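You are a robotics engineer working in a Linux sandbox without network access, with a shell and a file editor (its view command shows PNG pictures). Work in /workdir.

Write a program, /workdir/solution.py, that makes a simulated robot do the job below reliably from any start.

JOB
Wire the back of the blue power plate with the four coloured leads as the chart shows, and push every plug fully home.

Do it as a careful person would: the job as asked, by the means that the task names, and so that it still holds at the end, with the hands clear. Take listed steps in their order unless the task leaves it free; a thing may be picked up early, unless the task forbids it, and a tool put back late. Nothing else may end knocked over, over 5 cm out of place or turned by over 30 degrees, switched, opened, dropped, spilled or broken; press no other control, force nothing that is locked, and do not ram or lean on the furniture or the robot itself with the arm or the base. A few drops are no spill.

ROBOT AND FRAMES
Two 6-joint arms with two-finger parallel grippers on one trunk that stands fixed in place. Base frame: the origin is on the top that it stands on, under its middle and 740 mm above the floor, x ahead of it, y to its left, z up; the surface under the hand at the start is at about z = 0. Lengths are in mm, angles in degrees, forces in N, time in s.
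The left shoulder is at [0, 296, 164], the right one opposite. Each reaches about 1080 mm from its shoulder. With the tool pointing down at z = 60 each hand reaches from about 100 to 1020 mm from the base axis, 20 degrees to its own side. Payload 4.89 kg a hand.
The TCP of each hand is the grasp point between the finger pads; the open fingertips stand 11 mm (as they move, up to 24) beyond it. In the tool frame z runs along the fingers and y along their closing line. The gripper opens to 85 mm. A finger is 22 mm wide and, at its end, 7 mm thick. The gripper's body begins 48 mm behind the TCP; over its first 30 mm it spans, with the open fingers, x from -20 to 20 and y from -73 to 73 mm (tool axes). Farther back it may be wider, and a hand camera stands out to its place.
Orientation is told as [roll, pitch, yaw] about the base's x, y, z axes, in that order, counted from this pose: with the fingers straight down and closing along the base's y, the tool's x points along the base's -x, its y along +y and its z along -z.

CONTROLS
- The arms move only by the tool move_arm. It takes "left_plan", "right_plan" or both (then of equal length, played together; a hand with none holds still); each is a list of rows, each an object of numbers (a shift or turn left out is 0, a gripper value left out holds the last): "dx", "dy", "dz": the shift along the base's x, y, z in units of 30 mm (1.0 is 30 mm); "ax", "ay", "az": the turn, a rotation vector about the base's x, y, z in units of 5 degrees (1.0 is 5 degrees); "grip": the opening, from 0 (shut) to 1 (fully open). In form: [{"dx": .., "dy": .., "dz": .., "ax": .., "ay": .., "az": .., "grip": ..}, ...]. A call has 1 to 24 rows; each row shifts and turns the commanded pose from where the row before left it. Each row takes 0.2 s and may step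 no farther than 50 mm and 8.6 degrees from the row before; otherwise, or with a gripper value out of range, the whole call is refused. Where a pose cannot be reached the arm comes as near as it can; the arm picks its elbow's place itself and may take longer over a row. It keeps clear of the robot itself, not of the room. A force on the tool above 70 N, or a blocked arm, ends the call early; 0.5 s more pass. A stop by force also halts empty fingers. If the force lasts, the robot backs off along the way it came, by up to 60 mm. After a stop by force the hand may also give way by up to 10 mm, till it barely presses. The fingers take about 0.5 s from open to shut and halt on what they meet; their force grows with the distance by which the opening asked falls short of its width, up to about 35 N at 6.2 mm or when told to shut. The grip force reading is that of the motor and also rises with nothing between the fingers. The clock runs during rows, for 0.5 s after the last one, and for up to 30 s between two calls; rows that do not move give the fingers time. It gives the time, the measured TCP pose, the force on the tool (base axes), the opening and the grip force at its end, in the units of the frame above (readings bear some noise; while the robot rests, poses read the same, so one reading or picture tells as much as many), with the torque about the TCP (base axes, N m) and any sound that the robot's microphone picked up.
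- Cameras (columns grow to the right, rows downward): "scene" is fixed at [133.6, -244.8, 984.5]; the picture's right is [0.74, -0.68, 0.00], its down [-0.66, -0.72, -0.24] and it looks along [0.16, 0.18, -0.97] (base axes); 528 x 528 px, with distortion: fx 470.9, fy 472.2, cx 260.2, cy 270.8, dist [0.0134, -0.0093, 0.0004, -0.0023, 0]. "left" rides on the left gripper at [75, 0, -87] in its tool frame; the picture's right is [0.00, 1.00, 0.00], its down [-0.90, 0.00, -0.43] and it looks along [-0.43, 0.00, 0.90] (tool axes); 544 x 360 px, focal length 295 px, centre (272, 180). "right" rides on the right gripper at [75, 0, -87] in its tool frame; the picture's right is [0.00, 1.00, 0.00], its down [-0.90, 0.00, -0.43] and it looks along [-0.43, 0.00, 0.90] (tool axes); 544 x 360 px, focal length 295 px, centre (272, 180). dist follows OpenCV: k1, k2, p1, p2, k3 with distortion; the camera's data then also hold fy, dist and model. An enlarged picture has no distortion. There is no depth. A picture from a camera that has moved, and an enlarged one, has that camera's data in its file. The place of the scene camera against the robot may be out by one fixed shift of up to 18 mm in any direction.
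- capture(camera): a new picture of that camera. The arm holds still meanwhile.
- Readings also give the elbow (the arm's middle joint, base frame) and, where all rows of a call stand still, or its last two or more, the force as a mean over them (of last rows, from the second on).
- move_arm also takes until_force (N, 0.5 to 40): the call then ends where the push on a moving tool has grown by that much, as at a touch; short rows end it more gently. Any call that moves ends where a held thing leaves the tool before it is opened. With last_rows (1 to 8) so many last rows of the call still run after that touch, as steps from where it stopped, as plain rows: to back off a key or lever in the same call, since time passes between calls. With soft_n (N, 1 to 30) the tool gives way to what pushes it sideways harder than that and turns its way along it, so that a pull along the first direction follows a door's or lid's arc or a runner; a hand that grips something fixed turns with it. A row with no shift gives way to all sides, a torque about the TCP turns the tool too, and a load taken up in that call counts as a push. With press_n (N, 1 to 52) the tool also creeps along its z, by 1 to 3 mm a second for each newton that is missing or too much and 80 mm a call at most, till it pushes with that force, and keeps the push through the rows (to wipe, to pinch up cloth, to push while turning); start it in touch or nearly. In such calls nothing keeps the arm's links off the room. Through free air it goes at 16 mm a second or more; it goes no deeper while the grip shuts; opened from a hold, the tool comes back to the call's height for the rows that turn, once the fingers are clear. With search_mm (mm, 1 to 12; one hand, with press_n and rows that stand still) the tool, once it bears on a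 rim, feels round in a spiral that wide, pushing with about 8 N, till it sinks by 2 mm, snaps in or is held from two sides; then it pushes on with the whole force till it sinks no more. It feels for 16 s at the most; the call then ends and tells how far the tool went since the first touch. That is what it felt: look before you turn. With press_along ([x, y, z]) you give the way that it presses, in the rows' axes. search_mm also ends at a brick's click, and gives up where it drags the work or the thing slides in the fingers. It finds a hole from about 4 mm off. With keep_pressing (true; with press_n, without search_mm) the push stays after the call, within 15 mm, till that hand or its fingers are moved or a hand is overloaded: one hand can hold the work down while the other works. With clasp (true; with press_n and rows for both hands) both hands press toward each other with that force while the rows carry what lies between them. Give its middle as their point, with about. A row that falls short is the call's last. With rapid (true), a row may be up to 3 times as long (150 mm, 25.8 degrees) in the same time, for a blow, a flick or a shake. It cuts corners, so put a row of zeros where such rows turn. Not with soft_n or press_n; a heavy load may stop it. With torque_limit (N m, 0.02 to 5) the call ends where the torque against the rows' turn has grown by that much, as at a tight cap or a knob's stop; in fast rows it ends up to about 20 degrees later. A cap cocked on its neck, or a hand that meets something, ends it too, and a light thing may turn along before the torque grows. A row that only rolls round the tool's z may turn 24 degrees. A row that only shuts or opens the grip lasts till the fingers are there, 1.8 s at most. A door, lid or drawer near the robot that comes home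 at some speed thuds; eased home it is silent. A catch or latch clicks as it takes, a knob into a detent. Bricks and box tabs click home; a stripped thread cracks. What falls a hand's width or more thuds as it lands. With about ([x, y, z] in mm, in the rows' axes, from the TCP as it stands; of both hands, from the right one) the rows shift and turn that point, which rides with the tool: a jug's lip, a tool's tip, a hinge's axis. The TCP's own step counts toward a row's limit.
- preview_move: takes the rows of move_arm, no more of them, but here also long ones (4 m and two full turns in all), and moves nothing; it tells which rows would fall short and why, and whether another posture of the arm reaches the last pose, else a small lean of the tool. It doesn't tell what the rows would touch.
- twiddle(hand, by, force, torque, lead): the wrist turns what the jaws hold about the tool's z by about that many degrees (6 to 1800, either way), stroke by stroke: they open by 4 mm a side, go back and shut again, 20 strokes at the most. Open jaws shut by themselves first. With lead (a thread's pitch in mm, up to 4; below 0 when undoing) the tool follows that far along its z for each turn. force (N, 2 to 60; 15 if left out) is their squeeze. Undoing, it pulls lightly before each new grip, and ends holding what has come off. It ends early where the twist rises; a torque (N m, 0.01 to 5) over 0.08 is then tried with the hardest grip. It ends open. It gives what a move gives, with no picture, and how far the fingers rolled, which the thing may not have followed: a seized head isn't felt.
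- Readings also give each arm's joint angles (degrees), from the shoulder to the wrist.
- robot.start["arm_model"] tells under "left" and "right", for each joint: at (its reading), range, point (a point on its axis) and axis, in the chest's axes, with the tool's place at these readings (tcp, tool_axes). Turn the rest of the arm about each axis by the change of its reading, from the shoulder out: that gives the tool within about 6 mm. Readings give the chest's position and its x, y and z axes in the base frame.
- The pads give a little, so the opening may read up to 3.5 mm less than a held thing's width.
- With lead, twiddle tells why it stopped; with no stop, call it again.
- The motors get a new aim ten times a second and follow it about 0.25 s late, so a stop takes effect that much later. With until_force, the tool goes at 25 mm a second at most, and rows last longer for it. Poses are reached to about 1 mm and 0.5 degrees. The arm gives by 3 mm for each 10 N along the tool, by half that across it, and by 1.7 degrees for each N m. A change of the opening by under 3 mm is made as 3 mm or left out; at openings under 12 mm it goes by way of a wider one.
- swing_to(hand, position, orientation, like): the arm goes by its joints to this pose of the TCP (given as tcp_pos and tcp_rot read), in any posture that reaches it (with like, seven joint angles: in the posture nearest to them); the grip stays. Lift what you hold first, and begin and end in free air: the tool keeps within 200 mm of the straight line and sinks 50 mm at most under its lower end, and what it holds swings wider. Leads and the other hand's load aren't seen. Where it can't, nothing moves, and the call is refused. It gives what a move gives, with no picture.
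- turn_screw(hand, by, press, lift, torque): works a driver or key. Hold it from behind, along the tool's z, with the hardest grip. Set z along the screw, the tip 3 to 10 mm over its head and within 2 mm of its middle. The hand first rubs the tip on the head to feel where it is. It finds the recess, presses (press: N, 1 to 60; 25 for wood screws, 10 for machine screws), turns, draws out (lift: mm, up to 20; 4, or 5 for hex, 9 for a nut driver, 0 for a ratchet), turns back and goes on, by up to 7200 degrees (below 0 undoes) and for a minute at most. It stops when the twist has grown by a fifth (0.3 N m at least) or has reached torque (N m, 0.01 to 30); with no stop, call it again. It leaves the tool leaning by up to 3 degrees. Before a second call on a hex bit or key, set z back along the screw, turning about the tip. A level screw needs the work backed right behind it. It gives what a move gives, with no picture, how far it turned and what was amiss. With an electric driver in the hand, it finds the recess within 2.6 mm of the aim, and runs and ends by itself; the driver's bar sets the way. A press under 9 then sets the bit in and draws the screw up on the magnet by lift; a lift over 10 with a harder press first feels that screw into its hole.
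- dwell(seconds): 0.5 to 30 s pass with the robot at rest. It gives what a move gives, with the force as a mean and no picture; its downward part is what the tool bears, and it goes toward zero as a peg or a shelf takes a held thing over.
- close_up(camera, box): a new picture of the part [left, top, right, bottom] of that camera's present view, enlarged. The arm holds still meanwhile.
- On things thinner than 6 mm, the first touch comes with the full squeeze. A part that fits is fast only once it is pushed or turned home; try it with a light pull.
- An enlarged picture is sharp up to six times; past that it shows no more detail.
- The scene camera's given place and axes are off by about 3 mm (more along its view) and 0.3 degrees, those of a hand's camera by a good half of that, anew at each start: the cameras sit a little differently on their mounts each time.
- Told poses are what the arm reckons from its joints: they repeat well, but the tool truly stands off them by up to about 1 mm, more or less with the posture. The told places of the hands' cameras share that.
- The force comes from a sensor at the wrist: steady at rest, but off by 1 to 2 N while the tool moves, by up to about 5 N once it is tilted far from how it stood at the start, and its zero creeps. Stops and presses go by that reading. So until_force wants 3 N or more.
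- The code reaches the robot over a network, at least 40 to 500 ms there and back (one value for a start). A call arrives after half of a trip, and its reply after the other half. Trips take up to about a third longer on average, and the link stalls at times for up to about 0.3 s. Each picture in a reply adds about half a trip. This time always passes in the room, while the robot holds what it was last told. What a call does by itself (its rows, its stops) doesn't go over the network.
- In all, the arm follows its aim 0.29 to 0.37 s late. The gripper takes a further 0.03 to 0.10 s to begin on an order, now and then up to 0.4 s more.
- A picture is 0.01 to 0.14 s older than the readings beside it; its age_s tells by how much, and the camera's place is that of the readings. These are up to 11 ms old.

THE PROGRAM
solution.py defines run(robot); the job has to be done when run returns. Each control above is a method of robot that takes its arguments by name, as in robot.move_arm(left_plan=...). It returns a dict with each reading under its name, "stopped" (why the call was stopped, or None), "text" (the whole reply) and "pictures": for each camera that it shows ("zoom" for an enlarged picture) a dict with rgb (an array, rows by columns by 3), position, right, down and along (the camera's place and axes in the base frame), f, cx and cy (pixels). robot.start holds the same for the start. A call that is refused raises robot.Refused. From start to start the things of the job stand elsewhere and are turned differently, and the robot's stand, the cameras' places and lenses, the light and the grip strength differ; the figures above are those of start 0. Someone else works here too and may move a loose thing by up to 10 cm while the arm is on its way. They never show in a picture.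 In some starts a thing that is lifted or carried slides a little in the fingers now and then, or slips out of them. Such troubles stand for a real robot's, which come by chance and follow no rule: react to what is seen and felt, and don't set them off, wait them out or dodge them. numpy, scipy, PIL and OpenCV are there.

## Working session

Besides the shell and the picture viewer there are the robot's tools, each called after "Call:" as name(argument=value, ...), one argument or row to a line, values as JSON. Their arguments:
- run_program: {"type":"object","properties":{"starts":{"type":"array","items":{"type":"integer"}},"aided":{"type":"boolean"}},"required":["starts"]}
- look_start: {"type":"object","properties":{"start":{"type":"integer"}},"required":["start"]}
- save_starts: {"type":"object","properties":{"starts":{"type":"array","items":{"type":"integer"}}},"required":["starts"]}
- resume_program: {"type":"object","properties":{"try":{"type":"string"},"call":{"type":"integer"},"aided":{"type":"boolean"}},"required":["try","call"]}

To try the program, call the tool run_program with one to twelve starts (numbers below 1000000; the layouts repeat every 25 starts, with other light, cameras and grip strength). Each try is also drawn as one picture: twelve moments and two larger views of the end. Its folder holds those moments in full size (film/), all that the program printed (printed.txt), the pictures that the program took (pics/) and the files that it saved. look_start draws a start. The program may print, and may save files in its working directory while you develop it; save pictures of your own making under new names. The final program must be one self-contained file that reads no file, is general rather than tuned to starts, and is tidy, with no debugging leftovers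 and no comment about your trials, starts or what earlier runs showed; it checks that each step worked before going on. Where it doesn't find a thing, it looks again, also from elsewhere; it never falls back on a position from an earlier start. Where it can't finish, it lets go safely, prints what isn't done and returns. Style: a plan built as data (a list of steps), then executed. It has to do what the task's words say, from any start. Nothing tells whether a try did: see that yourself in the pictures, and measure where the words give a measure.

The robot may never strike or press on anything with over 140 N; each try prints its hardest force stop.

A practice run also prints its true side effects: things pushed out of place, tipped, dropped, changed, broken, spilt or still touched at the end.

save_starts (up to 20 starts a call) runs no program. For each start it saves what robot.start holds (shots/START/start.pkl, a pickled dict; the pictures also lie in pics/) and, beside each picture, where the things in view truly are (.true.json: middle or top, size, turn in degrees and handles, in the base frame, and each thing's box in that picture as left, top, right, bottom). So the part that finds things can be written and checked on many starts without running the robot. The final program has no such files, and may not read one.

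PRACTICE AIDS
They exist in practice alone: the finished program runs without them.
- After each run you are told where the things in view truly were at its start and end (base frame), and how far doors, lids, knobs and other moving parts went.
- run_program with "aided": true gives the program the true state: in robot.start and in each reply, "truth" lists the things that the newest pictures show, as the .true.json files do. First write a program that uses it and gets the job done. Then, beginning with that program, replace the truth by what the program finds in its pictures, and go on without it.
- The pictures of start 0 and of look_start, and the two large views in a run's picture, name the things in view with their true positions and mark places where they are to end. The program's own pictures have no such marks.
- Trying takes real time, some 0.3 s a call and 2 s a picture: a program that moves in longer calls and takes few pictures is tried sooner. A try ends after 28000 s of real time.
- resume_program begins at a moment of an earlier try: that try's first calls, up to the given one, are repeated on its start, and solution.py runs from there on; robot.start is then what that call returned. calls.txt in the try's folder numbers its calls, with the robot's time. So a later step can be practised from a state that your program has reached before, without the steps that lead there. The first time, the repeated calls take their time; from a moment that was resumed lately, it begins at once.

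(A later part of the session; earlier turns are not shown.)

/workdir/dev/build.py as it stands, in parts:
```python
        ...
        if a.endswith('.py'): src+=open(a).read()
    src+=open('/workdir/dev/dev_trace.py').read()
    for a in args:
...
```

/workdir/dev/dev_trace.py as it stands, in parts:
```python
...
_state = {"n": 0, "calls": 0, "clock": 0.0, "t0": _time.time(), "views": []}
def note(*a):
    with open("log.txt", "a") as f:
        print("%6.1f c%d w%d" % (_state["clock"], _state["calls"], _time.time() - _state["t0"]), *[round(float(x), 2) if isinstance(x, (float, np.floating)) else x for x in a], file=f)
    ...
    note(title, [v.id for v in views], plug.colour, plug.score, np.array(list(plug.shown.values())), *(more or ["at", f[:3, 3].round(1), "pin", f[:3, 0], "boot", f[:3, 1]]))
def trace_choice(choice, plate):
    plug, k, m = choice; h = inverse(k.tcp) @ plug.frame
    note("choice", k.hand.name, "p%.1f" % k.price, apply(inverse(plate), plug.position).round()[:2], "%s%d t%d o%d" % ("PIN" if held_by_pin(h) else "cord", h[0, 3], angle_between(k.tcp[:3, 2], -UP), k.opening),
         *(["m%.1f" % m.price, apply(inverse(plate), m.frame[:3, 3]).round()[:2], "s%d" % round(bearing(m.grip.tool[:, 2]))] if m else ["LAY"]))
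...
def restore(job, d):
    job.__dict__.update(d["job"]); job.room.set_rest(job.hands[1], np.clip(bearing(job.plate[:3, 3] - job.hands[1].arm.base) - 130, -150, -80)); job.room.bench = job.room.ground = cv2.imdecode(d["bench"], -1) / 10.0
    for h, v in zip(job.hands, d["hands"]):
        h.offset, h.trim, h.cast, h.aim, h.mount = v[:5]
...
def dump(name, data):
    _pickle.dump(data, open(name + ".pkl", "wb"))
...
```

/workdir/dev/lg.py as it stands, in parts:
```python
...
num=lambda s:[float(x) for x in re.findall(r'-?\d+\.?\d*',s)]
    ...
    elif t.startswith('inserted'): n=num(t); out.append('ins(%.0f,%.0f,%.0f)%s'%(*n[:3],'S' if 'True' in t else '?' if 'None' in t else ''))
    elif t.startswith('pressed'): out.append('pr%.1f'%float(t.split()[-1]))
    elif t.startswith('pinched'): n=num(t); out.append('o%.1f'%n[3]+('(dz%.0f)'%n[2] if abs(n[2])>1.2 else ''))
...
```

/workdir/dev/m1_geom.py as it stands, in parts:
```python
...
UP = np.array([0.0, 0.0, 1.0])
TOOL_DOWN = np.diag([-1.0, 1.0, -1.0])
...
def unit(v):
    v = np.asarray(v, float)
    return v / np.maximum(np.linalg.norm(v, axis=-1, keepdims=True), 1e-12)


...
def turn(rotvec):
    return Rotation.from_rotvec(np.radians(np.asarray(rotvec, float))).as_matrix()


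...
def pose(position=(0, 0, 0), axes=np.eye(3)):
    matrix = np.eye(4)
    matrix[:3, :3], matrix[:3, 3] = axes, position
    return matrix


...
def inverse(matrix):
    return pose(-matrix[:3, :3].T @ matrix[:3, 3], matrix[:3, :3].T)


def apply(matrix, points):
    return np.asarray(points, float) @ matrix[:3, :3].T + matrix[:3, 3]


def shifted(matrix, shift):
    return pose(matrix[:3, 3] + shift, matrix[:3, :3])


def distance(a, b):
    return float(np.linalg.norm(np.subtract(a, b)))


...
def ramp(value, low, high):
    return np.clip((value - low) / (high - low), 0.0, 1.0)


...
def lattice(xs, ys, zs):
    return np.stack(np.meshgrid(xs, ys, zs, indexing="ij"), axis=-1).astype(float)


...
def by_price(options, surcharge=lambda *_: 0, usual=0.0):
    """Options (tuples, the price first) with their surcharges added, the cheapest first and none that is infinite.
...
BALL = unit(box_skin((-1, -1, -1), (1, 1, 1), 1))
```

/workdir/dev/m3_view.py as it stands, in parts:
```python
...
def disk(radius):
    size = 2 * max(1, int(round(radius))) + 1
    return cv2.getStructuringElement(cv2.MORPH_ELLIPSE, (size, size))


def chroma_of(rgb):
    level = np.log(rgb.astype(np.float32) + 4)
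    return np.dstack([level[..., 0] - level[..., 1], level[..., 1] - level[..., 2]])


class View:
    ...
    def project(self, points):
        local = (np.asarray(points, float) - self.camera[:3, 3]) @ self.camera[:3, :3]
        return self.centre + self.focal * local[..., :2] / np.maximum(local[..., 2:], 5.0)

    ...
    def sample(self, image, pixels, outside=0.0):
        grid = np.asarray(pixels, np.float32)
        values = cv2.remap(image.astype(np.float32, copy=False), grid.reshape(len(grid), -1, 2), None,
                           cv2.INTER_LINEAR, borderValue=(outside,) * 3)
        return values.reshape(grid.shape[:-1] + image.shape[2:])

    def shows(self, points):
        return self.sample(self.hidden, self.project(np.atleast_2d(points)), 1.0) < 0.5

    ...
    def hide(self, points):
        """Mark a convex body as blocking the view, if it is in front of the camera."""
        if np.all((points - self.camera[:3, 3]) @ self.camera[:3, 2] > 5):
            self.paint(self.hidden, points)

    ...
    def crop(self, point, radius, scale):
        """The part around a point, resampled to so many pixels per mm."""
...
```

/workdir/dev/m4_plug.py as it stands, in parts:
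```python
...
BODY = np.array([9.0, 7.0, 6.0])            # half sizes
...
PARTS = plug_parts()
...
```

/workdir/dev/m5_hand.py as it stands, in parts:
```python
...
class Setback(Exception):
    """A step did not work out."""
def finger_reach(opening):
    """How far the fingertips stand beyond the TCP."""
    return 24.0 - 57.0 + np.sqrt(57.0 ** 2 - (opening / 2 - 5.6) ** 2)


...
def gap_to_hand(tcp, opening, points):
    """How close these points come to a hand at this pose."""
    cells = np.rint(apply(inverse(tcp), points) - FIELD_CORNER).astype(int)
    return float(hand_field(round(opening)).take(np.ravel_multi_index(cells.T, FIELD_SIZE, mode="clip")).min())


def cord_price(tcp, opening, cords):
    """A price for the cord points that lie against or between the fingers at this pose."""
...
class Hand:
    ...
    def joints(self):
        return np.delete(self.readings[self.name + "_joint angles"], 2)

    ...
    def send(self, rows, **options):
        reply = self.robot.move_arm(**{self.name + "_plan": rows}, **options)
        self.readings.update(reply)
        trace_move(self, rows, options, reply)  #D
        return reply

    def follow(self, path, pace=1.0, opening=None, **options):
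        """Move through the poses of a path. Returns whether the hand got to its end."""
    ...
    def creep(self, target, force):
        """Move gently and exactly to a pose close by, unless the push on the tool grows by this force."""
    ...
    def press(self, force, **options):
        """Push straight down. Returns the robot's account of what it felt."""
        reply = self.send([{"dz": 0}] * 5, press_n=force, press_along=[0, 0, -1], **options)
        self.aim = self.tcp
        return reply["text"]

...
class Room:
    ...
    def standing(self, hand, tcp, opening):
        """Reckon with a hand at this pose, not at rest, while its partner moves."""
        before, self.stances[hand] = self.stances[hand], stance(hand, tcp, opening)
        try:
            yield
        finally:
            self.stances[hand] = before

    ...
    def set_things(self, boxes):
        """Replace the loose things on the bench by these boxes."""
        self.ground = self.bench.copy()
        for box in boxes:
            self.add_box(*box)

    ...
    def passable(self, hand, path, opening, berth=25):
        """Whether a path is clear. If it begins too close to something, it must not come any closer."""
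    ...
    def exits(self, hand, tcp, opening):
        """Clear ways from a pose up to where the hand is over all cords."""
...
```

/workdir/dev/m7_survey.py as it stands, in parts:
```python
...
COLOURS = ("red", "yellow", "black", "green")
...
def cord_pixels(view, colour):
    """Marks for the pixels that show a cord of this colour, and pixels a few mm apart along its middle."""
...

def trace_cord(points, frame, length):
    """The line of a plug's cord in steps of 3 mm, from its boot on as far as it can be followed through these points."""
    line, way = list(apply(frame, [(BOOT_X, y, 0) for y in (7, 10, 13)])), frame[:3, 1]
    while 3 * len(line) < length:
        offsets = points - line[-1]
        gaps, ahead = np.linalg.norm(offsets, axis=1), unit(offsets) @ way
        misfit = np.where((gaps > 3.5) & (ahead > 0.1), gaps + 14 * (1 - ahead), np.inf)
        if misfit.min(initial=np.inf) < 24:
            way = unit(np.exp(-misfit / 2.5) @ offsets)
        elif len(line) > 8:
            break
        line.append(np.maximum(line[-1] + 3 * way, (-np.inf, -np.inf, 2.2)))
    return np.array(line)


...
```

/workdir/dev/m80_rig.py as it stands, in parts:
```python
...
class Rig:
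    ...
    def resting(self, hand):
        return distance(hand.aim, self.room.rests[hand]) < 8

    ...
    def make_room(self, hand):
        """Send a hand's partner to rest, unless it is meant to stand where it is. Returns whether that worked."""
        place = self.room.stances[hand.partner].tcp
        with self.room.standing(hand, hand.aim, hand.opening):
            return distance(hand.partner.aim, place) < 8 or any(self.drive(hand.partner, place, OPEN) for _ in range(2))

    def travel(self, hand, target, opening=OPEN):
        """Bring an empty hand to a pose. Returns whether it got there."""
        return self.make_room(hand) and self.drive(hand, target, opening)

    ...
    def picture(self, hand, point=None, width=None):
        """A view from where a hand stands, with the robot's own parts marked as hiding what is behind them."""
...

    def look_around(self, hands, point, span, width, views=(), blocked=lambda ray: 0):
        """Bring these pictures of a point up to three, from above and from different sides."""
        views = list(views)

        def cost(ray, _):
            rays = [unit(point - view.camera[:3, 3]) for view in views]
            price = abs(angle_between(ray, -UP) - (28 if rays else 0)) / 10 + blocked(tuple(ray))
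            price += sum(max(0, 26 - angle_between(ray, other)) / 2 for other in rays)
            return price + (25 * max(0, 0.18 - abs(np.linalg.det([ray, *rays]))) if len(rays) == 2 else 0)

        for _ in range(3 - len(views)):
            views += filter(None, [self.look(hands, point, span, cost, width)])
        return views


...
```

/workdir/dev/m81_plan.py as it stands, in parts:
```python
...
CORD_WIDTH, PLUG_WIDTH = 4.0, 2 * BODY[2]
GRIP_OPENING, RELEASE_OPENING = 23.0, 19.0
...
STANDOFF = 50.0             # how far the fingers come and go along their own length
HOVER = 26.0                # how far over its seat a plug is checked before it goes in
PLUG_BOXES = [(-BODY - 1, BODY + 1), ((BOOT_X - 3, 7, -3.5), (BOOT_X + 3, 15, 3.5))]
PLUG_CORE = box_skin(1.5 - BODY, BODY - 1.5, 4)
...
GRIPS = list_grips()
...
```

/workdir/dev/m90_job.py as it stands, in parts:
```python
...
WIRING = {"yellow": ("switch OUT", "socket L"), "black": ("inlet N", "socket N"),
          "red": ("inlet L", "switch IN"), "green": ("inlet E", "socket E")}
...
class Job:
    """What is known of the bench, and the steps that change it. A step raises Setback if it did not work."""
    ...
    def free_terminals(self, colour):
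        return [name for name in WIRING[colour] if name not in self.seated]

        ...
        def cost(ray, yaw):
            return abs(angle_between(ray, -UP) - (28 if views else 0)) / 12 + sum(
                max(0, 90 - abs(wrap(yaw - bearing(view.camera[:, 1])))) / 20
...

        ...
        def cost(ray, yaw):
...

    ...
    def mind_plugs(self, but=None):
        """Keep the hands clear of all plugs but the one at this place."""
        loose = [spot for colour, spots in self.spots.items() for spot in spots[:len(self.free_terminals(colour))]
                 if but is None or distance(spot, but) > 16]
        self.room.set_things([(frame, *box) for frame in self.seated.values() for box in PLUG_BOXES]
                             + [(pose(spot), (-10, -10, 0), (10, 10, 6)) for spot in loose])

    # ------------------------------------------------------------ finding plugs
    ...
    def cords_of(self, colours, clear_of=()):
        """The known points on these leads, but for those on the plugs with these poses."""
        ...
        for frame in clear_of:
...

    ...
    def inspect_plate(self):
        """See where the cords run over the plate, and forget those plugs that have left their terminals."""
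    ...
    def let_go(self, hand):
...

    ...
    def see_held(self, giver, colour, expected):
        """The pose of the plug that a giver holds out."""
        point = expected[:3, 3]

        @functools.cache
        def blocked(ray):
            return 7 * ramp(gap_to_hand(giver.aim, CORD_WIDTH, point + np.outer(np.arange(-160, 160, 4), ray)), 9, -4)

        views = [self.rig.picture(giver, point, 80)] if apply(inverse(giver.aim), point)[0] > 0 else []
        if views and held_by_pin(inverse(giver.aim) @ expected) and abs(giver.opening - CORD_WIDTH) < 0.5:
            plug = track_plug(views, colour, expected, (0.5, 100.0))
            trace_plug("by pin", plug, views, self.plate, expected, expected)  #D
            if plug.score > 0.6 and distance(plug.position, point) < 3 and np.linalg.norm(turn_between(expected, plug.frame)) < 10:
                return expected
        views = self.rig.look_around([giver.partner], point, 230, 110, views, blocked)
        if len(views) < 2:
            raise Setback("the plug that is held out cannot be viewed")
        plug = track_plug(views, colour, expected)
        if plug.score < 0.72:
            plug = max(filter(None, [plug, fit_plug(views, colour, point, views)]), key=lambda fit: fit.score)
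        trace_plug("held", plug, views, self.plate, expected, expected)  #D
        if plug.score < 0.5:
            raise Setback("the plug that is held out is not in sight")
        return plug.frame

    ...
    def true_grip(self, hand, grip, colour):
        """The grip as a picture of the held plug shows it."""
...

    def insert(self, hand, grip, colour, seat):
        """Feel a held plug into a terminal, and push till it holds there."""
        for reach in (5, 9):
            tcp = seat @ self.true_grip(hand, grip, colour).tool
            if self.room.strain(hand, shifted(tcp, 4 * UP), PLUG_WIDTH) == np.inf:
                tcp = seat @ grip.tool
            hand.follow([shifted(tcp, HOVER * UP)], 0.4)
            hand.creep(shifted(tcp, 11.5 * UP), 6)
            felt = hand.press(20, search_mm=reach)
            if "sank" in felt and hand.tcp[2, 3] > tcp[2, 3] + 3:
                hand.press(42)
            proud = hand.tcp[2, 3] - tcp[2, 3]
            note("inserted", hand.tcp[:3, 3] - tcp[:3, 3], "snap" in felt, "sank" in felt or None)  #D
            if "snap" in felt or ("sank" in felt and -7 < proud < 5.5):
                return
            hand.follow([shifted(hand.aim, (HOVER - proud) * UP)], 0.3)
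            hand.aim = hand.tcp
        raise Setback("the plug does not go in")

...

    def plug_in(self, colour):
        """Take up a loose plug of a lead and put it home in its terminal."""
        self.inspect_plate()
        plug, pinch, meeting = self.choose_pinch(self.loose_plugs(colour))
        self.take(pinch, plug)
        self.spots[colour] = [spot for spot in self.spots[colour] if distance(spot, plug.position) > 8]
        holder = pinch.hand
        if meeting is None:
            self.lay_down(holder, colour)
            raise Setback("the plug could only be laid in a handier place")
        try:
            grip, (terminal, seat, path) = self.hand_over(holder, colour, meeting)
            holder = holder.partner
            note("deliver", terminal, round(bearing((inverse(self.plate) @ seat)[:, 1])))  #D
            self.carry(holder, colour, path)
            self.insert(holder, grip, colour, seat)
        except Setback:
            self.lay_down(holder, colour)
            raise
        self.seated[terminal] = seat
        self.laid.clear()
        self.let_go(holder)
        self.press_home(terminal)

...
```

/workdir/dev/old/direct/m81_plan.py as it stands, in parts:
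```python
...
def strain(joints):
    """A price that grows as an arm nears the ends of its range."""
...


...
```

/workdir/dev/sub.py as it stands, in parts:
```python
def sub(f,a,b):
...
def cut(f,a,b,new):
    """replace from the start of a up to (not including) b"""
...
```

View /workdir/v/a.png

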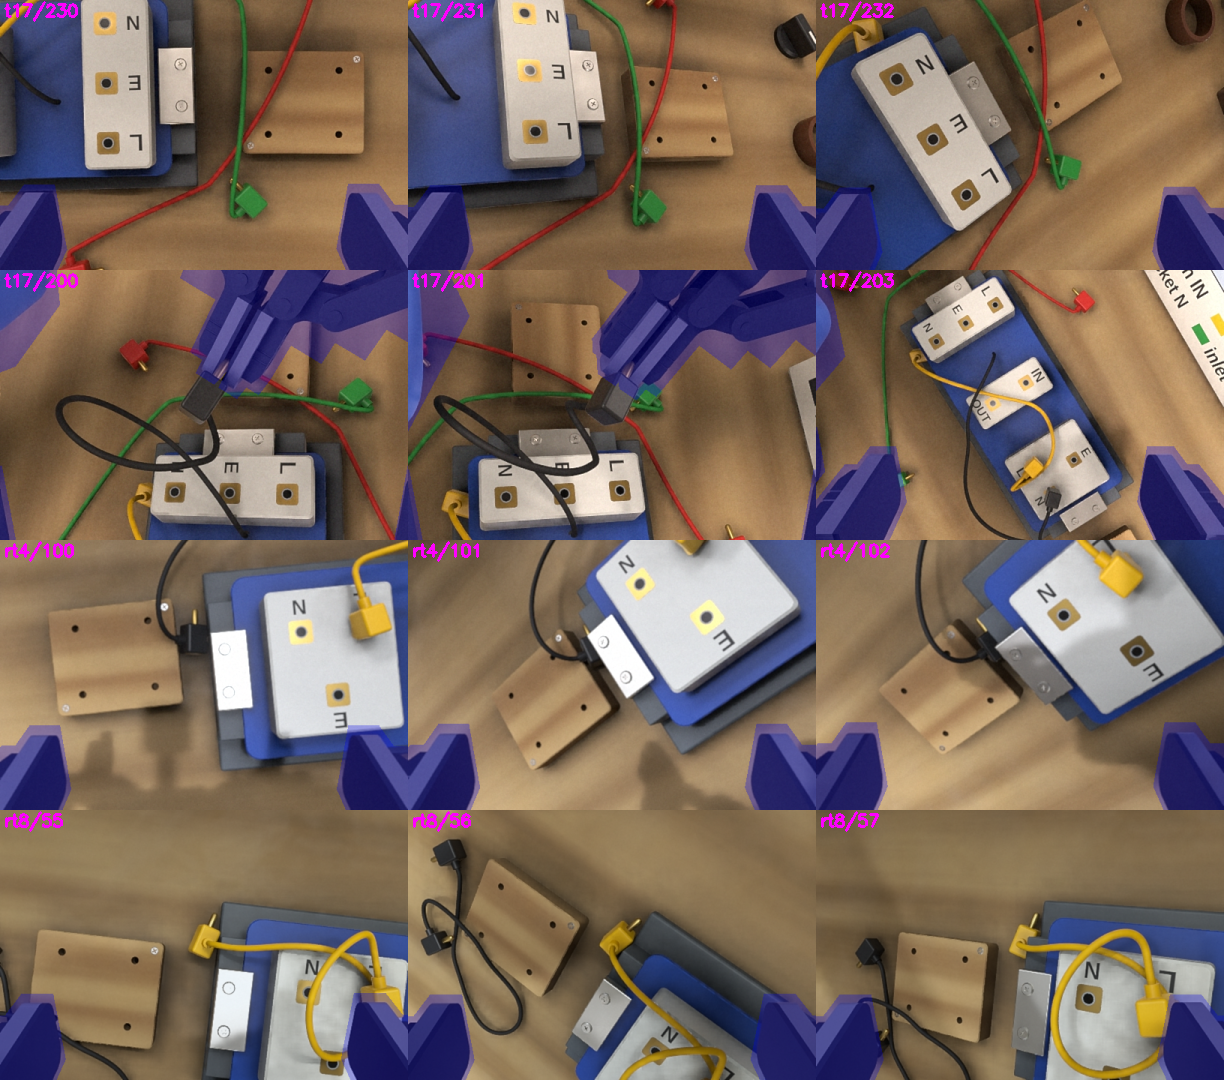

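```bash
cd /workdir/dev; cat > e.py <<'E'
from sub import *
F='m90_job.py'
sub('m7_survey.py','def trace_cord(','''def cords_under(views, seat, plug):
    """Points of cords in the gap between a terminal and the plug over it, by colour; in the frame of the plug's seat."""
    points = lattice(BODY[0] - np.arange(1.5, 10), np.arange(-7.5, 8), np.arange(-6.5, 7)).reshape(-1, 3)
    ayes, noes = {colour: 0 for colour in COLOURS}, 0
    for view in views:
        view = view.crop(apply(seat, (BODY[0], 0, 0)), 30, 4)
        for part in PARTS.values():
            view.hide(apply(plug, (part[:, None] + 0.8 * BALL).reshape(-1, 3)))
        pixels, shown = view.project(apply(seat, points)), view.shows(apply(seat, points))
        marks = {colour: cord_pixels(view, colour)[0] for colour in COLOURS}
        marks["yellow"] &= chroma_of(view.rgb)[..., 1] - view.cast[1] > 1.05
        ayes = {colour: ayes[colour] + shown * (view.sample(marks[colour], pixels) > 0.5) for colour in COLOURS}
        noes = noes + shown * (view.sample(cv2.dilate(sum(marks.values()), disk(4)), pixels) < 0.5)
    return {colour: points[(ayes[colour] > 0) & (noes == 0)] for colour in COLOURS}


def trace_cord(''')
cut('m80_rig.py','    def look_around(','''        def cost(ray, _)''','''    def look_around(self, hands, point, span, width, views=(), blocked=lambda ray: 0):
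        """Bring these pictures of a point up to three, from above and from different sides."""
        views, blocked = list(views), functools.cache(blocked)

''')
sub(F,'''        @functools.cache
        def blocked(ray):''','''        def blocked(ray):''')
cut(F,'    def insert(','    def plug_in','''    def cord_in_way(self, hand, grip, seat):
        """Where a cord lies under the plug that a hand holds just over its seat, as a shift from the hole; or None."""
        hole = apply(seat, (BODY[0] - 3, 0, 0))

        def blocked(ray):
            return 9 * ramp(gap_to_hand(hand.aim, PLUG_WIDTH, hole - np.outer(np.arange(30, 200, 4), ray)), 12, -2)

        views = [self.rig.picture(hand, hole, 60)]
        with self.room.standing(hand, hand.aim, PLUG_WIDTH):
            views = self.rig.look_around([hand.partner], hole, 260, 60, views, blocked)
        found = cords_under(views, seat, hand.tcp @ inverse(grip.tool))
        trace_under(views, seat, hand.tcp @ inverse(grip.tool), found)  #D
        points = max(found.values(), key=len)
        return seat[:3, :3] @ (points.mean(axis=0) * (0, 1, 1)) if len(points) > 25 else None

    def sweep(self, hand, start, shift):
        """With the pin of a held plug just over the terminal, brush from one offset by a shift and come back."""
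        here = hand.aim
        for part in (1, 0.75, 0.5):
            path = [shifted(here, step) for step in (10 * UP, start + 10 * UP, start, start + part * shift, 0 * UP)]
            if self.room.passable(hand, path, PLUG_WIDTH):
                if not hand.follow([step for step in path for _ in range(2)], 0.15, until_force=7):
                    hand.follow([shifted(hand.aim, 10 * UP), shifted(here, 10 * UP)], 0.3)
                return

    def insert(self, hand, grip, colour, seat):
        """Feel a held plug into a terminal with no cord under it, and push till it holds there."""
        for reach in (5, 9):
            seen = self.true_grip(hand, grip, colour)
            if self.room.strain(hand, shifted(seat @ seen.tool, 4 * UP), PLUG_WIDTH) == np.inf:
                seen = grip
            tcp = seat @ seen.tool
            hand.follow([shifted(tcp, HOVER * UP)], 0.4)
            for back, length in SWEEPS + [(0, 0)]:
                hand.creep(shifted(tcp, SKIM * UP), 5)
                cord = self.cord_in_way(hand, seen, seat)
                if cord is None:
                    break
                if not length or not self.rig.make_room(hand):
                    raise Setback("a cord lies across the terminal")
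                self.sweep(hand, cord - back * unit(cord), length * unit(cord))
            felt = hand.press(20, search_mm=reach)
            if "sank" in felt and "snap" not in felt:
                hand.press(28)
            proud = hand.tcp[2, 3] - tcp[2, 3]
            note("inserted", hand.tcp[:3, 3] - tcp[:3, 3], "snap" in felt, "sank" in felt or None)  #D
            self.rig.make_room(hand)
            if "snap" in felt or ("sank" in felt and -7 < proud < 7.5):
                return
            hand.follow([shifted(hand.aim, (HOVER - proud) * UP)], 0.3)
            hand.aim = hand.tcp
        raise Setback("the plug does not go in")

    def push_on(self, terminal):
        """Push on the back of a plug with shut fingers. Returns how proud it stood at the first touch and under the push."""
        seat = self.seated[terminal]
        top, cords = seat[:3, 3] + (BODY[0] + finger_reach(0)) * UP, self.cords_of(WIRING, self.seated.values())

        def surcharge(hand, tcp):
            price = self.room.strain(hand, shifted(tcp, 2.5 * UP), 0)
            if price == np.inf or next(self.room.exits(hand, shifted(tcp, 30 * UP), 0), None) is None:
                return np.inf
            return price + abs(hand.arm.joints(tcp)[5] - hand.joints[5]) / 100

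        poses = [(price, pose(top, turn(yaw * UP) @ TOOL_DOWN) @ pose(shift)) for yaw in range(0, 360, 30) for price, shift in PUSH_SHIFTS]
        options = [(price + 2 * cord_price(tcp, 0, cords) + 3 * self.rig.resting(hand), hand, tcp) for price, tcp in poses for hand in self.hands]
        for _, hand, tcp in itertools.islice(by_price(options, surcharge, 0.5), 8):
            if self.rig.travel(hand, shifted(tcp, 30 * UP), 0):
                heights = [-np.inf] * 2
                if not hand.creep(shifted(tcp, -4 * UP), 5):
                    heights[0] = hand.tcp[2, 3] - tcp[2, 3]
                    hand.press(50)
                    heights[1] = hand.tcp[2, 3] - tcp[2, 3]
                hand.send([{"dz": 1}] * 2 + [{"dz": 0}])
                hand.aim = hand.tcp
                note("pressed", terminal, *heights)  #D
                return heights
        raise Setback("no hand can get to the terminal")

    def press_home(self, terminal):
        """Push a plug home, and feel by its height that it is. Returns whether it was firmly home before the push."""
        if terminal not in self.seated:
            raise Setback("no plug is in it")
        self.mind_plugs()
        touched, pushed = self.push_on(terminal)
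        if pushed < -3:
            del self.seated[terminal]
            raise Setback("the plug is not in its terminal")
        return pushed < 1.6 and touched - pushed < 0.9

    def unplug(self, terminal):
        """Draw a plug just out of its terminal. Returns the hand that holds it, the grip and the seat."""
        seat, cords = self.seated[terminal], self.cords_of(WIRING, self.seated.values())
        self.mind_plugs(but=seat[:3, 3])

        def surcharge(hand, grip):
            tcp = seat @ grip.tool
            return (max(self.room.strain(hand, place, RELEASE_OPENING) for place in (shifted(tcp, -2 * UP), tcp @ pose(-STANDOFF * UP)))
                    + cord_price(tcp, RELEASE_OPENING, cords))

        for _, hand, grip in itertools.islice(by_price([(grip.price, hand, grip) for hand in self.hands for grip in GRIPS], surcharge), 6):
            tcp = seat @ grip.tool
            if self.rig.travel(hand, tcp @ pose(-STANDOFF * UP), RELEASE_OPENING):
                if hand.creep(shifted(tcp, 2 * UP), 8) and abs(hand.grip(0) - PLUG_WIDTH) < 1.3:
                    del self.seated[terminal]
                    hand.follow([shifted(tcp, SKIM * UP)], 0.03)
                    return hand, grip, seat
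                self.let_go(hand)
        raise Setback("a plug that is not home cannot be drawn out")

''')
sub(F,'''        loose = [spot for colour, spots in self.spots.items() for spot in spots[:len(self.free_terminals(colour))]
                 if but is None or distance(spot, but) > 16]
        self.room.set_things([(frame, *box) for frame in self.seated.values() for box in PLUG_BOXES]
                             + [(pose(spot), (-10, -10, 0), (10, 10, 6)) for spot in loose])
''','''        boxes = [(frame, *box) for frame in self.seated.values() for box in PLUG_BOXES]
        boxes += [(pose(spot), (-10, -10, 0), (10, 10, 6))
                  for colour, spots in self.spots.items() for spot in spots[:len(self.free_terminals(colour))]]
        self.room.set_things([box for box in boxes if but is None or distance(box[0][:3, 3], but) > 12])
''')
sub('m81_plan.py','''PLUG_BOXES =''','''SKIM = 11.3                 # how far over its seat a plug's pin just clears the terminal
SWEEPS = [(7, 32), (7, 45), (-7, -45), (7, 45)]     # brushing a cord off: how far before it to begin, how far to go
PUSH_SHIFTS = [(0, (0, 0, 0)), (1.5, (9, 0, 0)), (1.5, (-9, 0, 0)), (2, (0, 5, 0)), (2, (0, -5, 0))]       # price, fingers off centre
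PLUG_BOXES =''')
sub('dev_trace.py','def trace_choice(','''def trace_under(views, seat, plug, found):
    _state.setdefault("unders", []).append(([v.id for v in views], seat, plug)); dump("unders", _state["unders"])
    note("under", [v.id for v in views], [len(p) for p in found.values()])
def trace_choice(''')
sub('lg.py','''out.append('pr%.1f'%float(t.split()[-1]))''','''out.append('pr%.1f'%float(t.split()[-1])+('(+%.1f)'%(num(t)[0]-num(t)[1]) if len(num(t))>1 and num(t)[0]-num(t)[1]>.8 else ''))
    elif t.startswith('under'): n=num(t); out+=['U%d/%d:%s%d'%(n[0],len(n)-4,'rybg'[n[-4:].index(max(n[-4:]))],max(n[-4:]))]*(max(n[-4:])>8 or len(n)<7)''')
E
python3 e.py; cat > x2.py <<'E'

def run(robot):
    job = Job(robot); restore(job, _state.pop("resume")); job.mind_plugs()
    for wait in (0.5, 10, 0.5):
        job.push_on("socket N"); robot.dwell(seconds=wait)
    for t, colour in (("socket L", "yellow"), ("socket N", "black")):
        try:
            hand, grip, seat = job.unplug(t)
            try: job.insert(hand, grip, colour, seat)
            except Setback as e: note(e); hand.press(20, search_mm=5)
            job.seated[t] = seat; job.let_go(hand); job.press_home(t); job.press_home(t)
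        except Setback as e: note(e)
    job.inspect_plate()
E
python3 build.py x2.py 018_start3:656
```

```text
2205 lines
```

Call:
resume_program(
  try="018_start3",
  call=656,
)

```text
start 3: the program ran to its end; ended at 1455 s after 80 calls; force stops 0; side effects: none; picture: runs/020_start3/film.png
truly, at the start (base frame, mm): red lead middle [173.0, -4.0, 6.0]; red plug middle [168.0, -103.0, 6.0], turned -98.0 degrees; red plug middle [181.0, -26.0, 9.0], turned -179.0 degrees; green lead middle [497.0, 93.0, 14.0]; green plug middle [524.0, 106.0, 9.0], turned 50.0 degrees; green plug middle [435.0, 43.0, 6.0], turned -159.0 degrees; yellow lead middle [82.0, -235.0, 5.0]; yellow plug middle [86.0, -113.0, 6.0], turned 42.0 degrees; yellow plug middle [125.0, -286.0, 6.0], turned -23.0 degrees; black lead middle [331.0, -399.0, 18.0]; black plug middle [297.0, -363.0, 6.0], turned -70.0 degrees; black plug middle [237.0, -385.0, 6.0], turned 0.0 degrees; wiring chart middle [567.0, -154.0, 133.0], turned -100.0 degrees; light bulb middle [450.0, 248.0, 41.0], turned -98.0 degrees; shade ring middle [346.0, 227.0, 8.0], turned -98.0 degrees; cable bush middle [457.0, 338.0, 11.0], turned -98.0 degrees
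truly, at the end (base frame, mm): red lead middle [351.0, -34.0, 36.0]; red plug middle [288.0, -103.0, 54.0], turned -83.0 degrees; red plug middle [313.0, -30.0, 54.0], turned -83.0 degrees; green lead middle [311.0, -108.0, 76.0]; green plug middle [276.0, -187.0, 54.0], turned -84.0 degrees; green plug middle [281.0, -25.0, 54.0], turned -68.0 degrees; yellow lead middle [226.0, -170.0, 50.0]; yellow plug middle [251.0, -99.0, 54.0], turned 131.0 degrees; yellow plug middle [242.0, -166.0, 56.0], turned 67.0 degrees; black lead middle [232.0, -100.0, 52.0]; black plug middle [248.0, -21.0, 54.0], turned 65.0 degrees; black plug middle [238.0, -198.0, 56.0], turned 141.0 degrees; clamped power plate middle [268.0, -113.0, 25.0], turned -98.0 degrees; wiring chart middle [567.0, -154.0, 133.0], turned -100.0 degrees; shade ring middle [346.0, 227.0, 8.0], turned -98.0 degrees; light bulb middle [450.0, 248.0, 41.0], turned -98.0 degrees
```

```bash
cd /workdir/dev; python3 lg.py '020*' | cut -c1-1500
```

```text
020_start3 pr0.0(+2.4) pr1.0(+1.7) pr0.6(+1.5) !c668 a plug that is not home cannot be drawn out U1/3:y263 U4/3:y229 U7/3:y250 U10/3:y215 !c713 NO ROUTE left [378.01 -69.31 204.13] [317.27 -270.21 160.47] U13/3:y226 !c715 a cord lies across the terminal pr0.3(+2.4) pr0.2(+2.8)
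```

```bash
cd /workdir/dev; ls; wc -l m*.py; ls ../runs | tail -30
```

```text
build.py
dev_trace.py
e.py
lg.py
lg.sh
load.py
m1_geom.py
m2_arm.py
m3_view.py
m4_plug.py
m5_hand.py
m6_plate.py
m7_survey.py
m80_rig.py
m81_plan.py
m90_job.py
old
q.py
show.py
sp.py
sub.py
t1.py
t10.py
t11.py
t2.py
t3.py
t4.py
t5.py
t6.py
t7.py
t8.py
t9.py
t_kin.py
t_plate0.py
t_plate1.py
t_plug.py
t_plug2.py
tools.py
top.py
x1.py
x2.py
   153 m1_geom.py
    61 m2_arm.py
   113 m3_view.py
   193 m4_plug.py
   367 m5_hand.py
    85 m6_plate.py
   226 m7_survey.py
    93 m80_rig.py
   158 m81_plan.py
   667 m90_job.py
  2116 total
013_start3
013_start8
014_start0
014_start12
014_start4
015_start0
015_start1
015_start12
015_start17
015_start4
015_start5
016_start0
017_start0
017_start1
017_start4
017_start5
018_start10
018_start11
018_start17
018_start2
018_start21
018_start3
018_start4
018_start5
018_start6
018_start7
018_start8
018_start9
019_start3
020_start3
```

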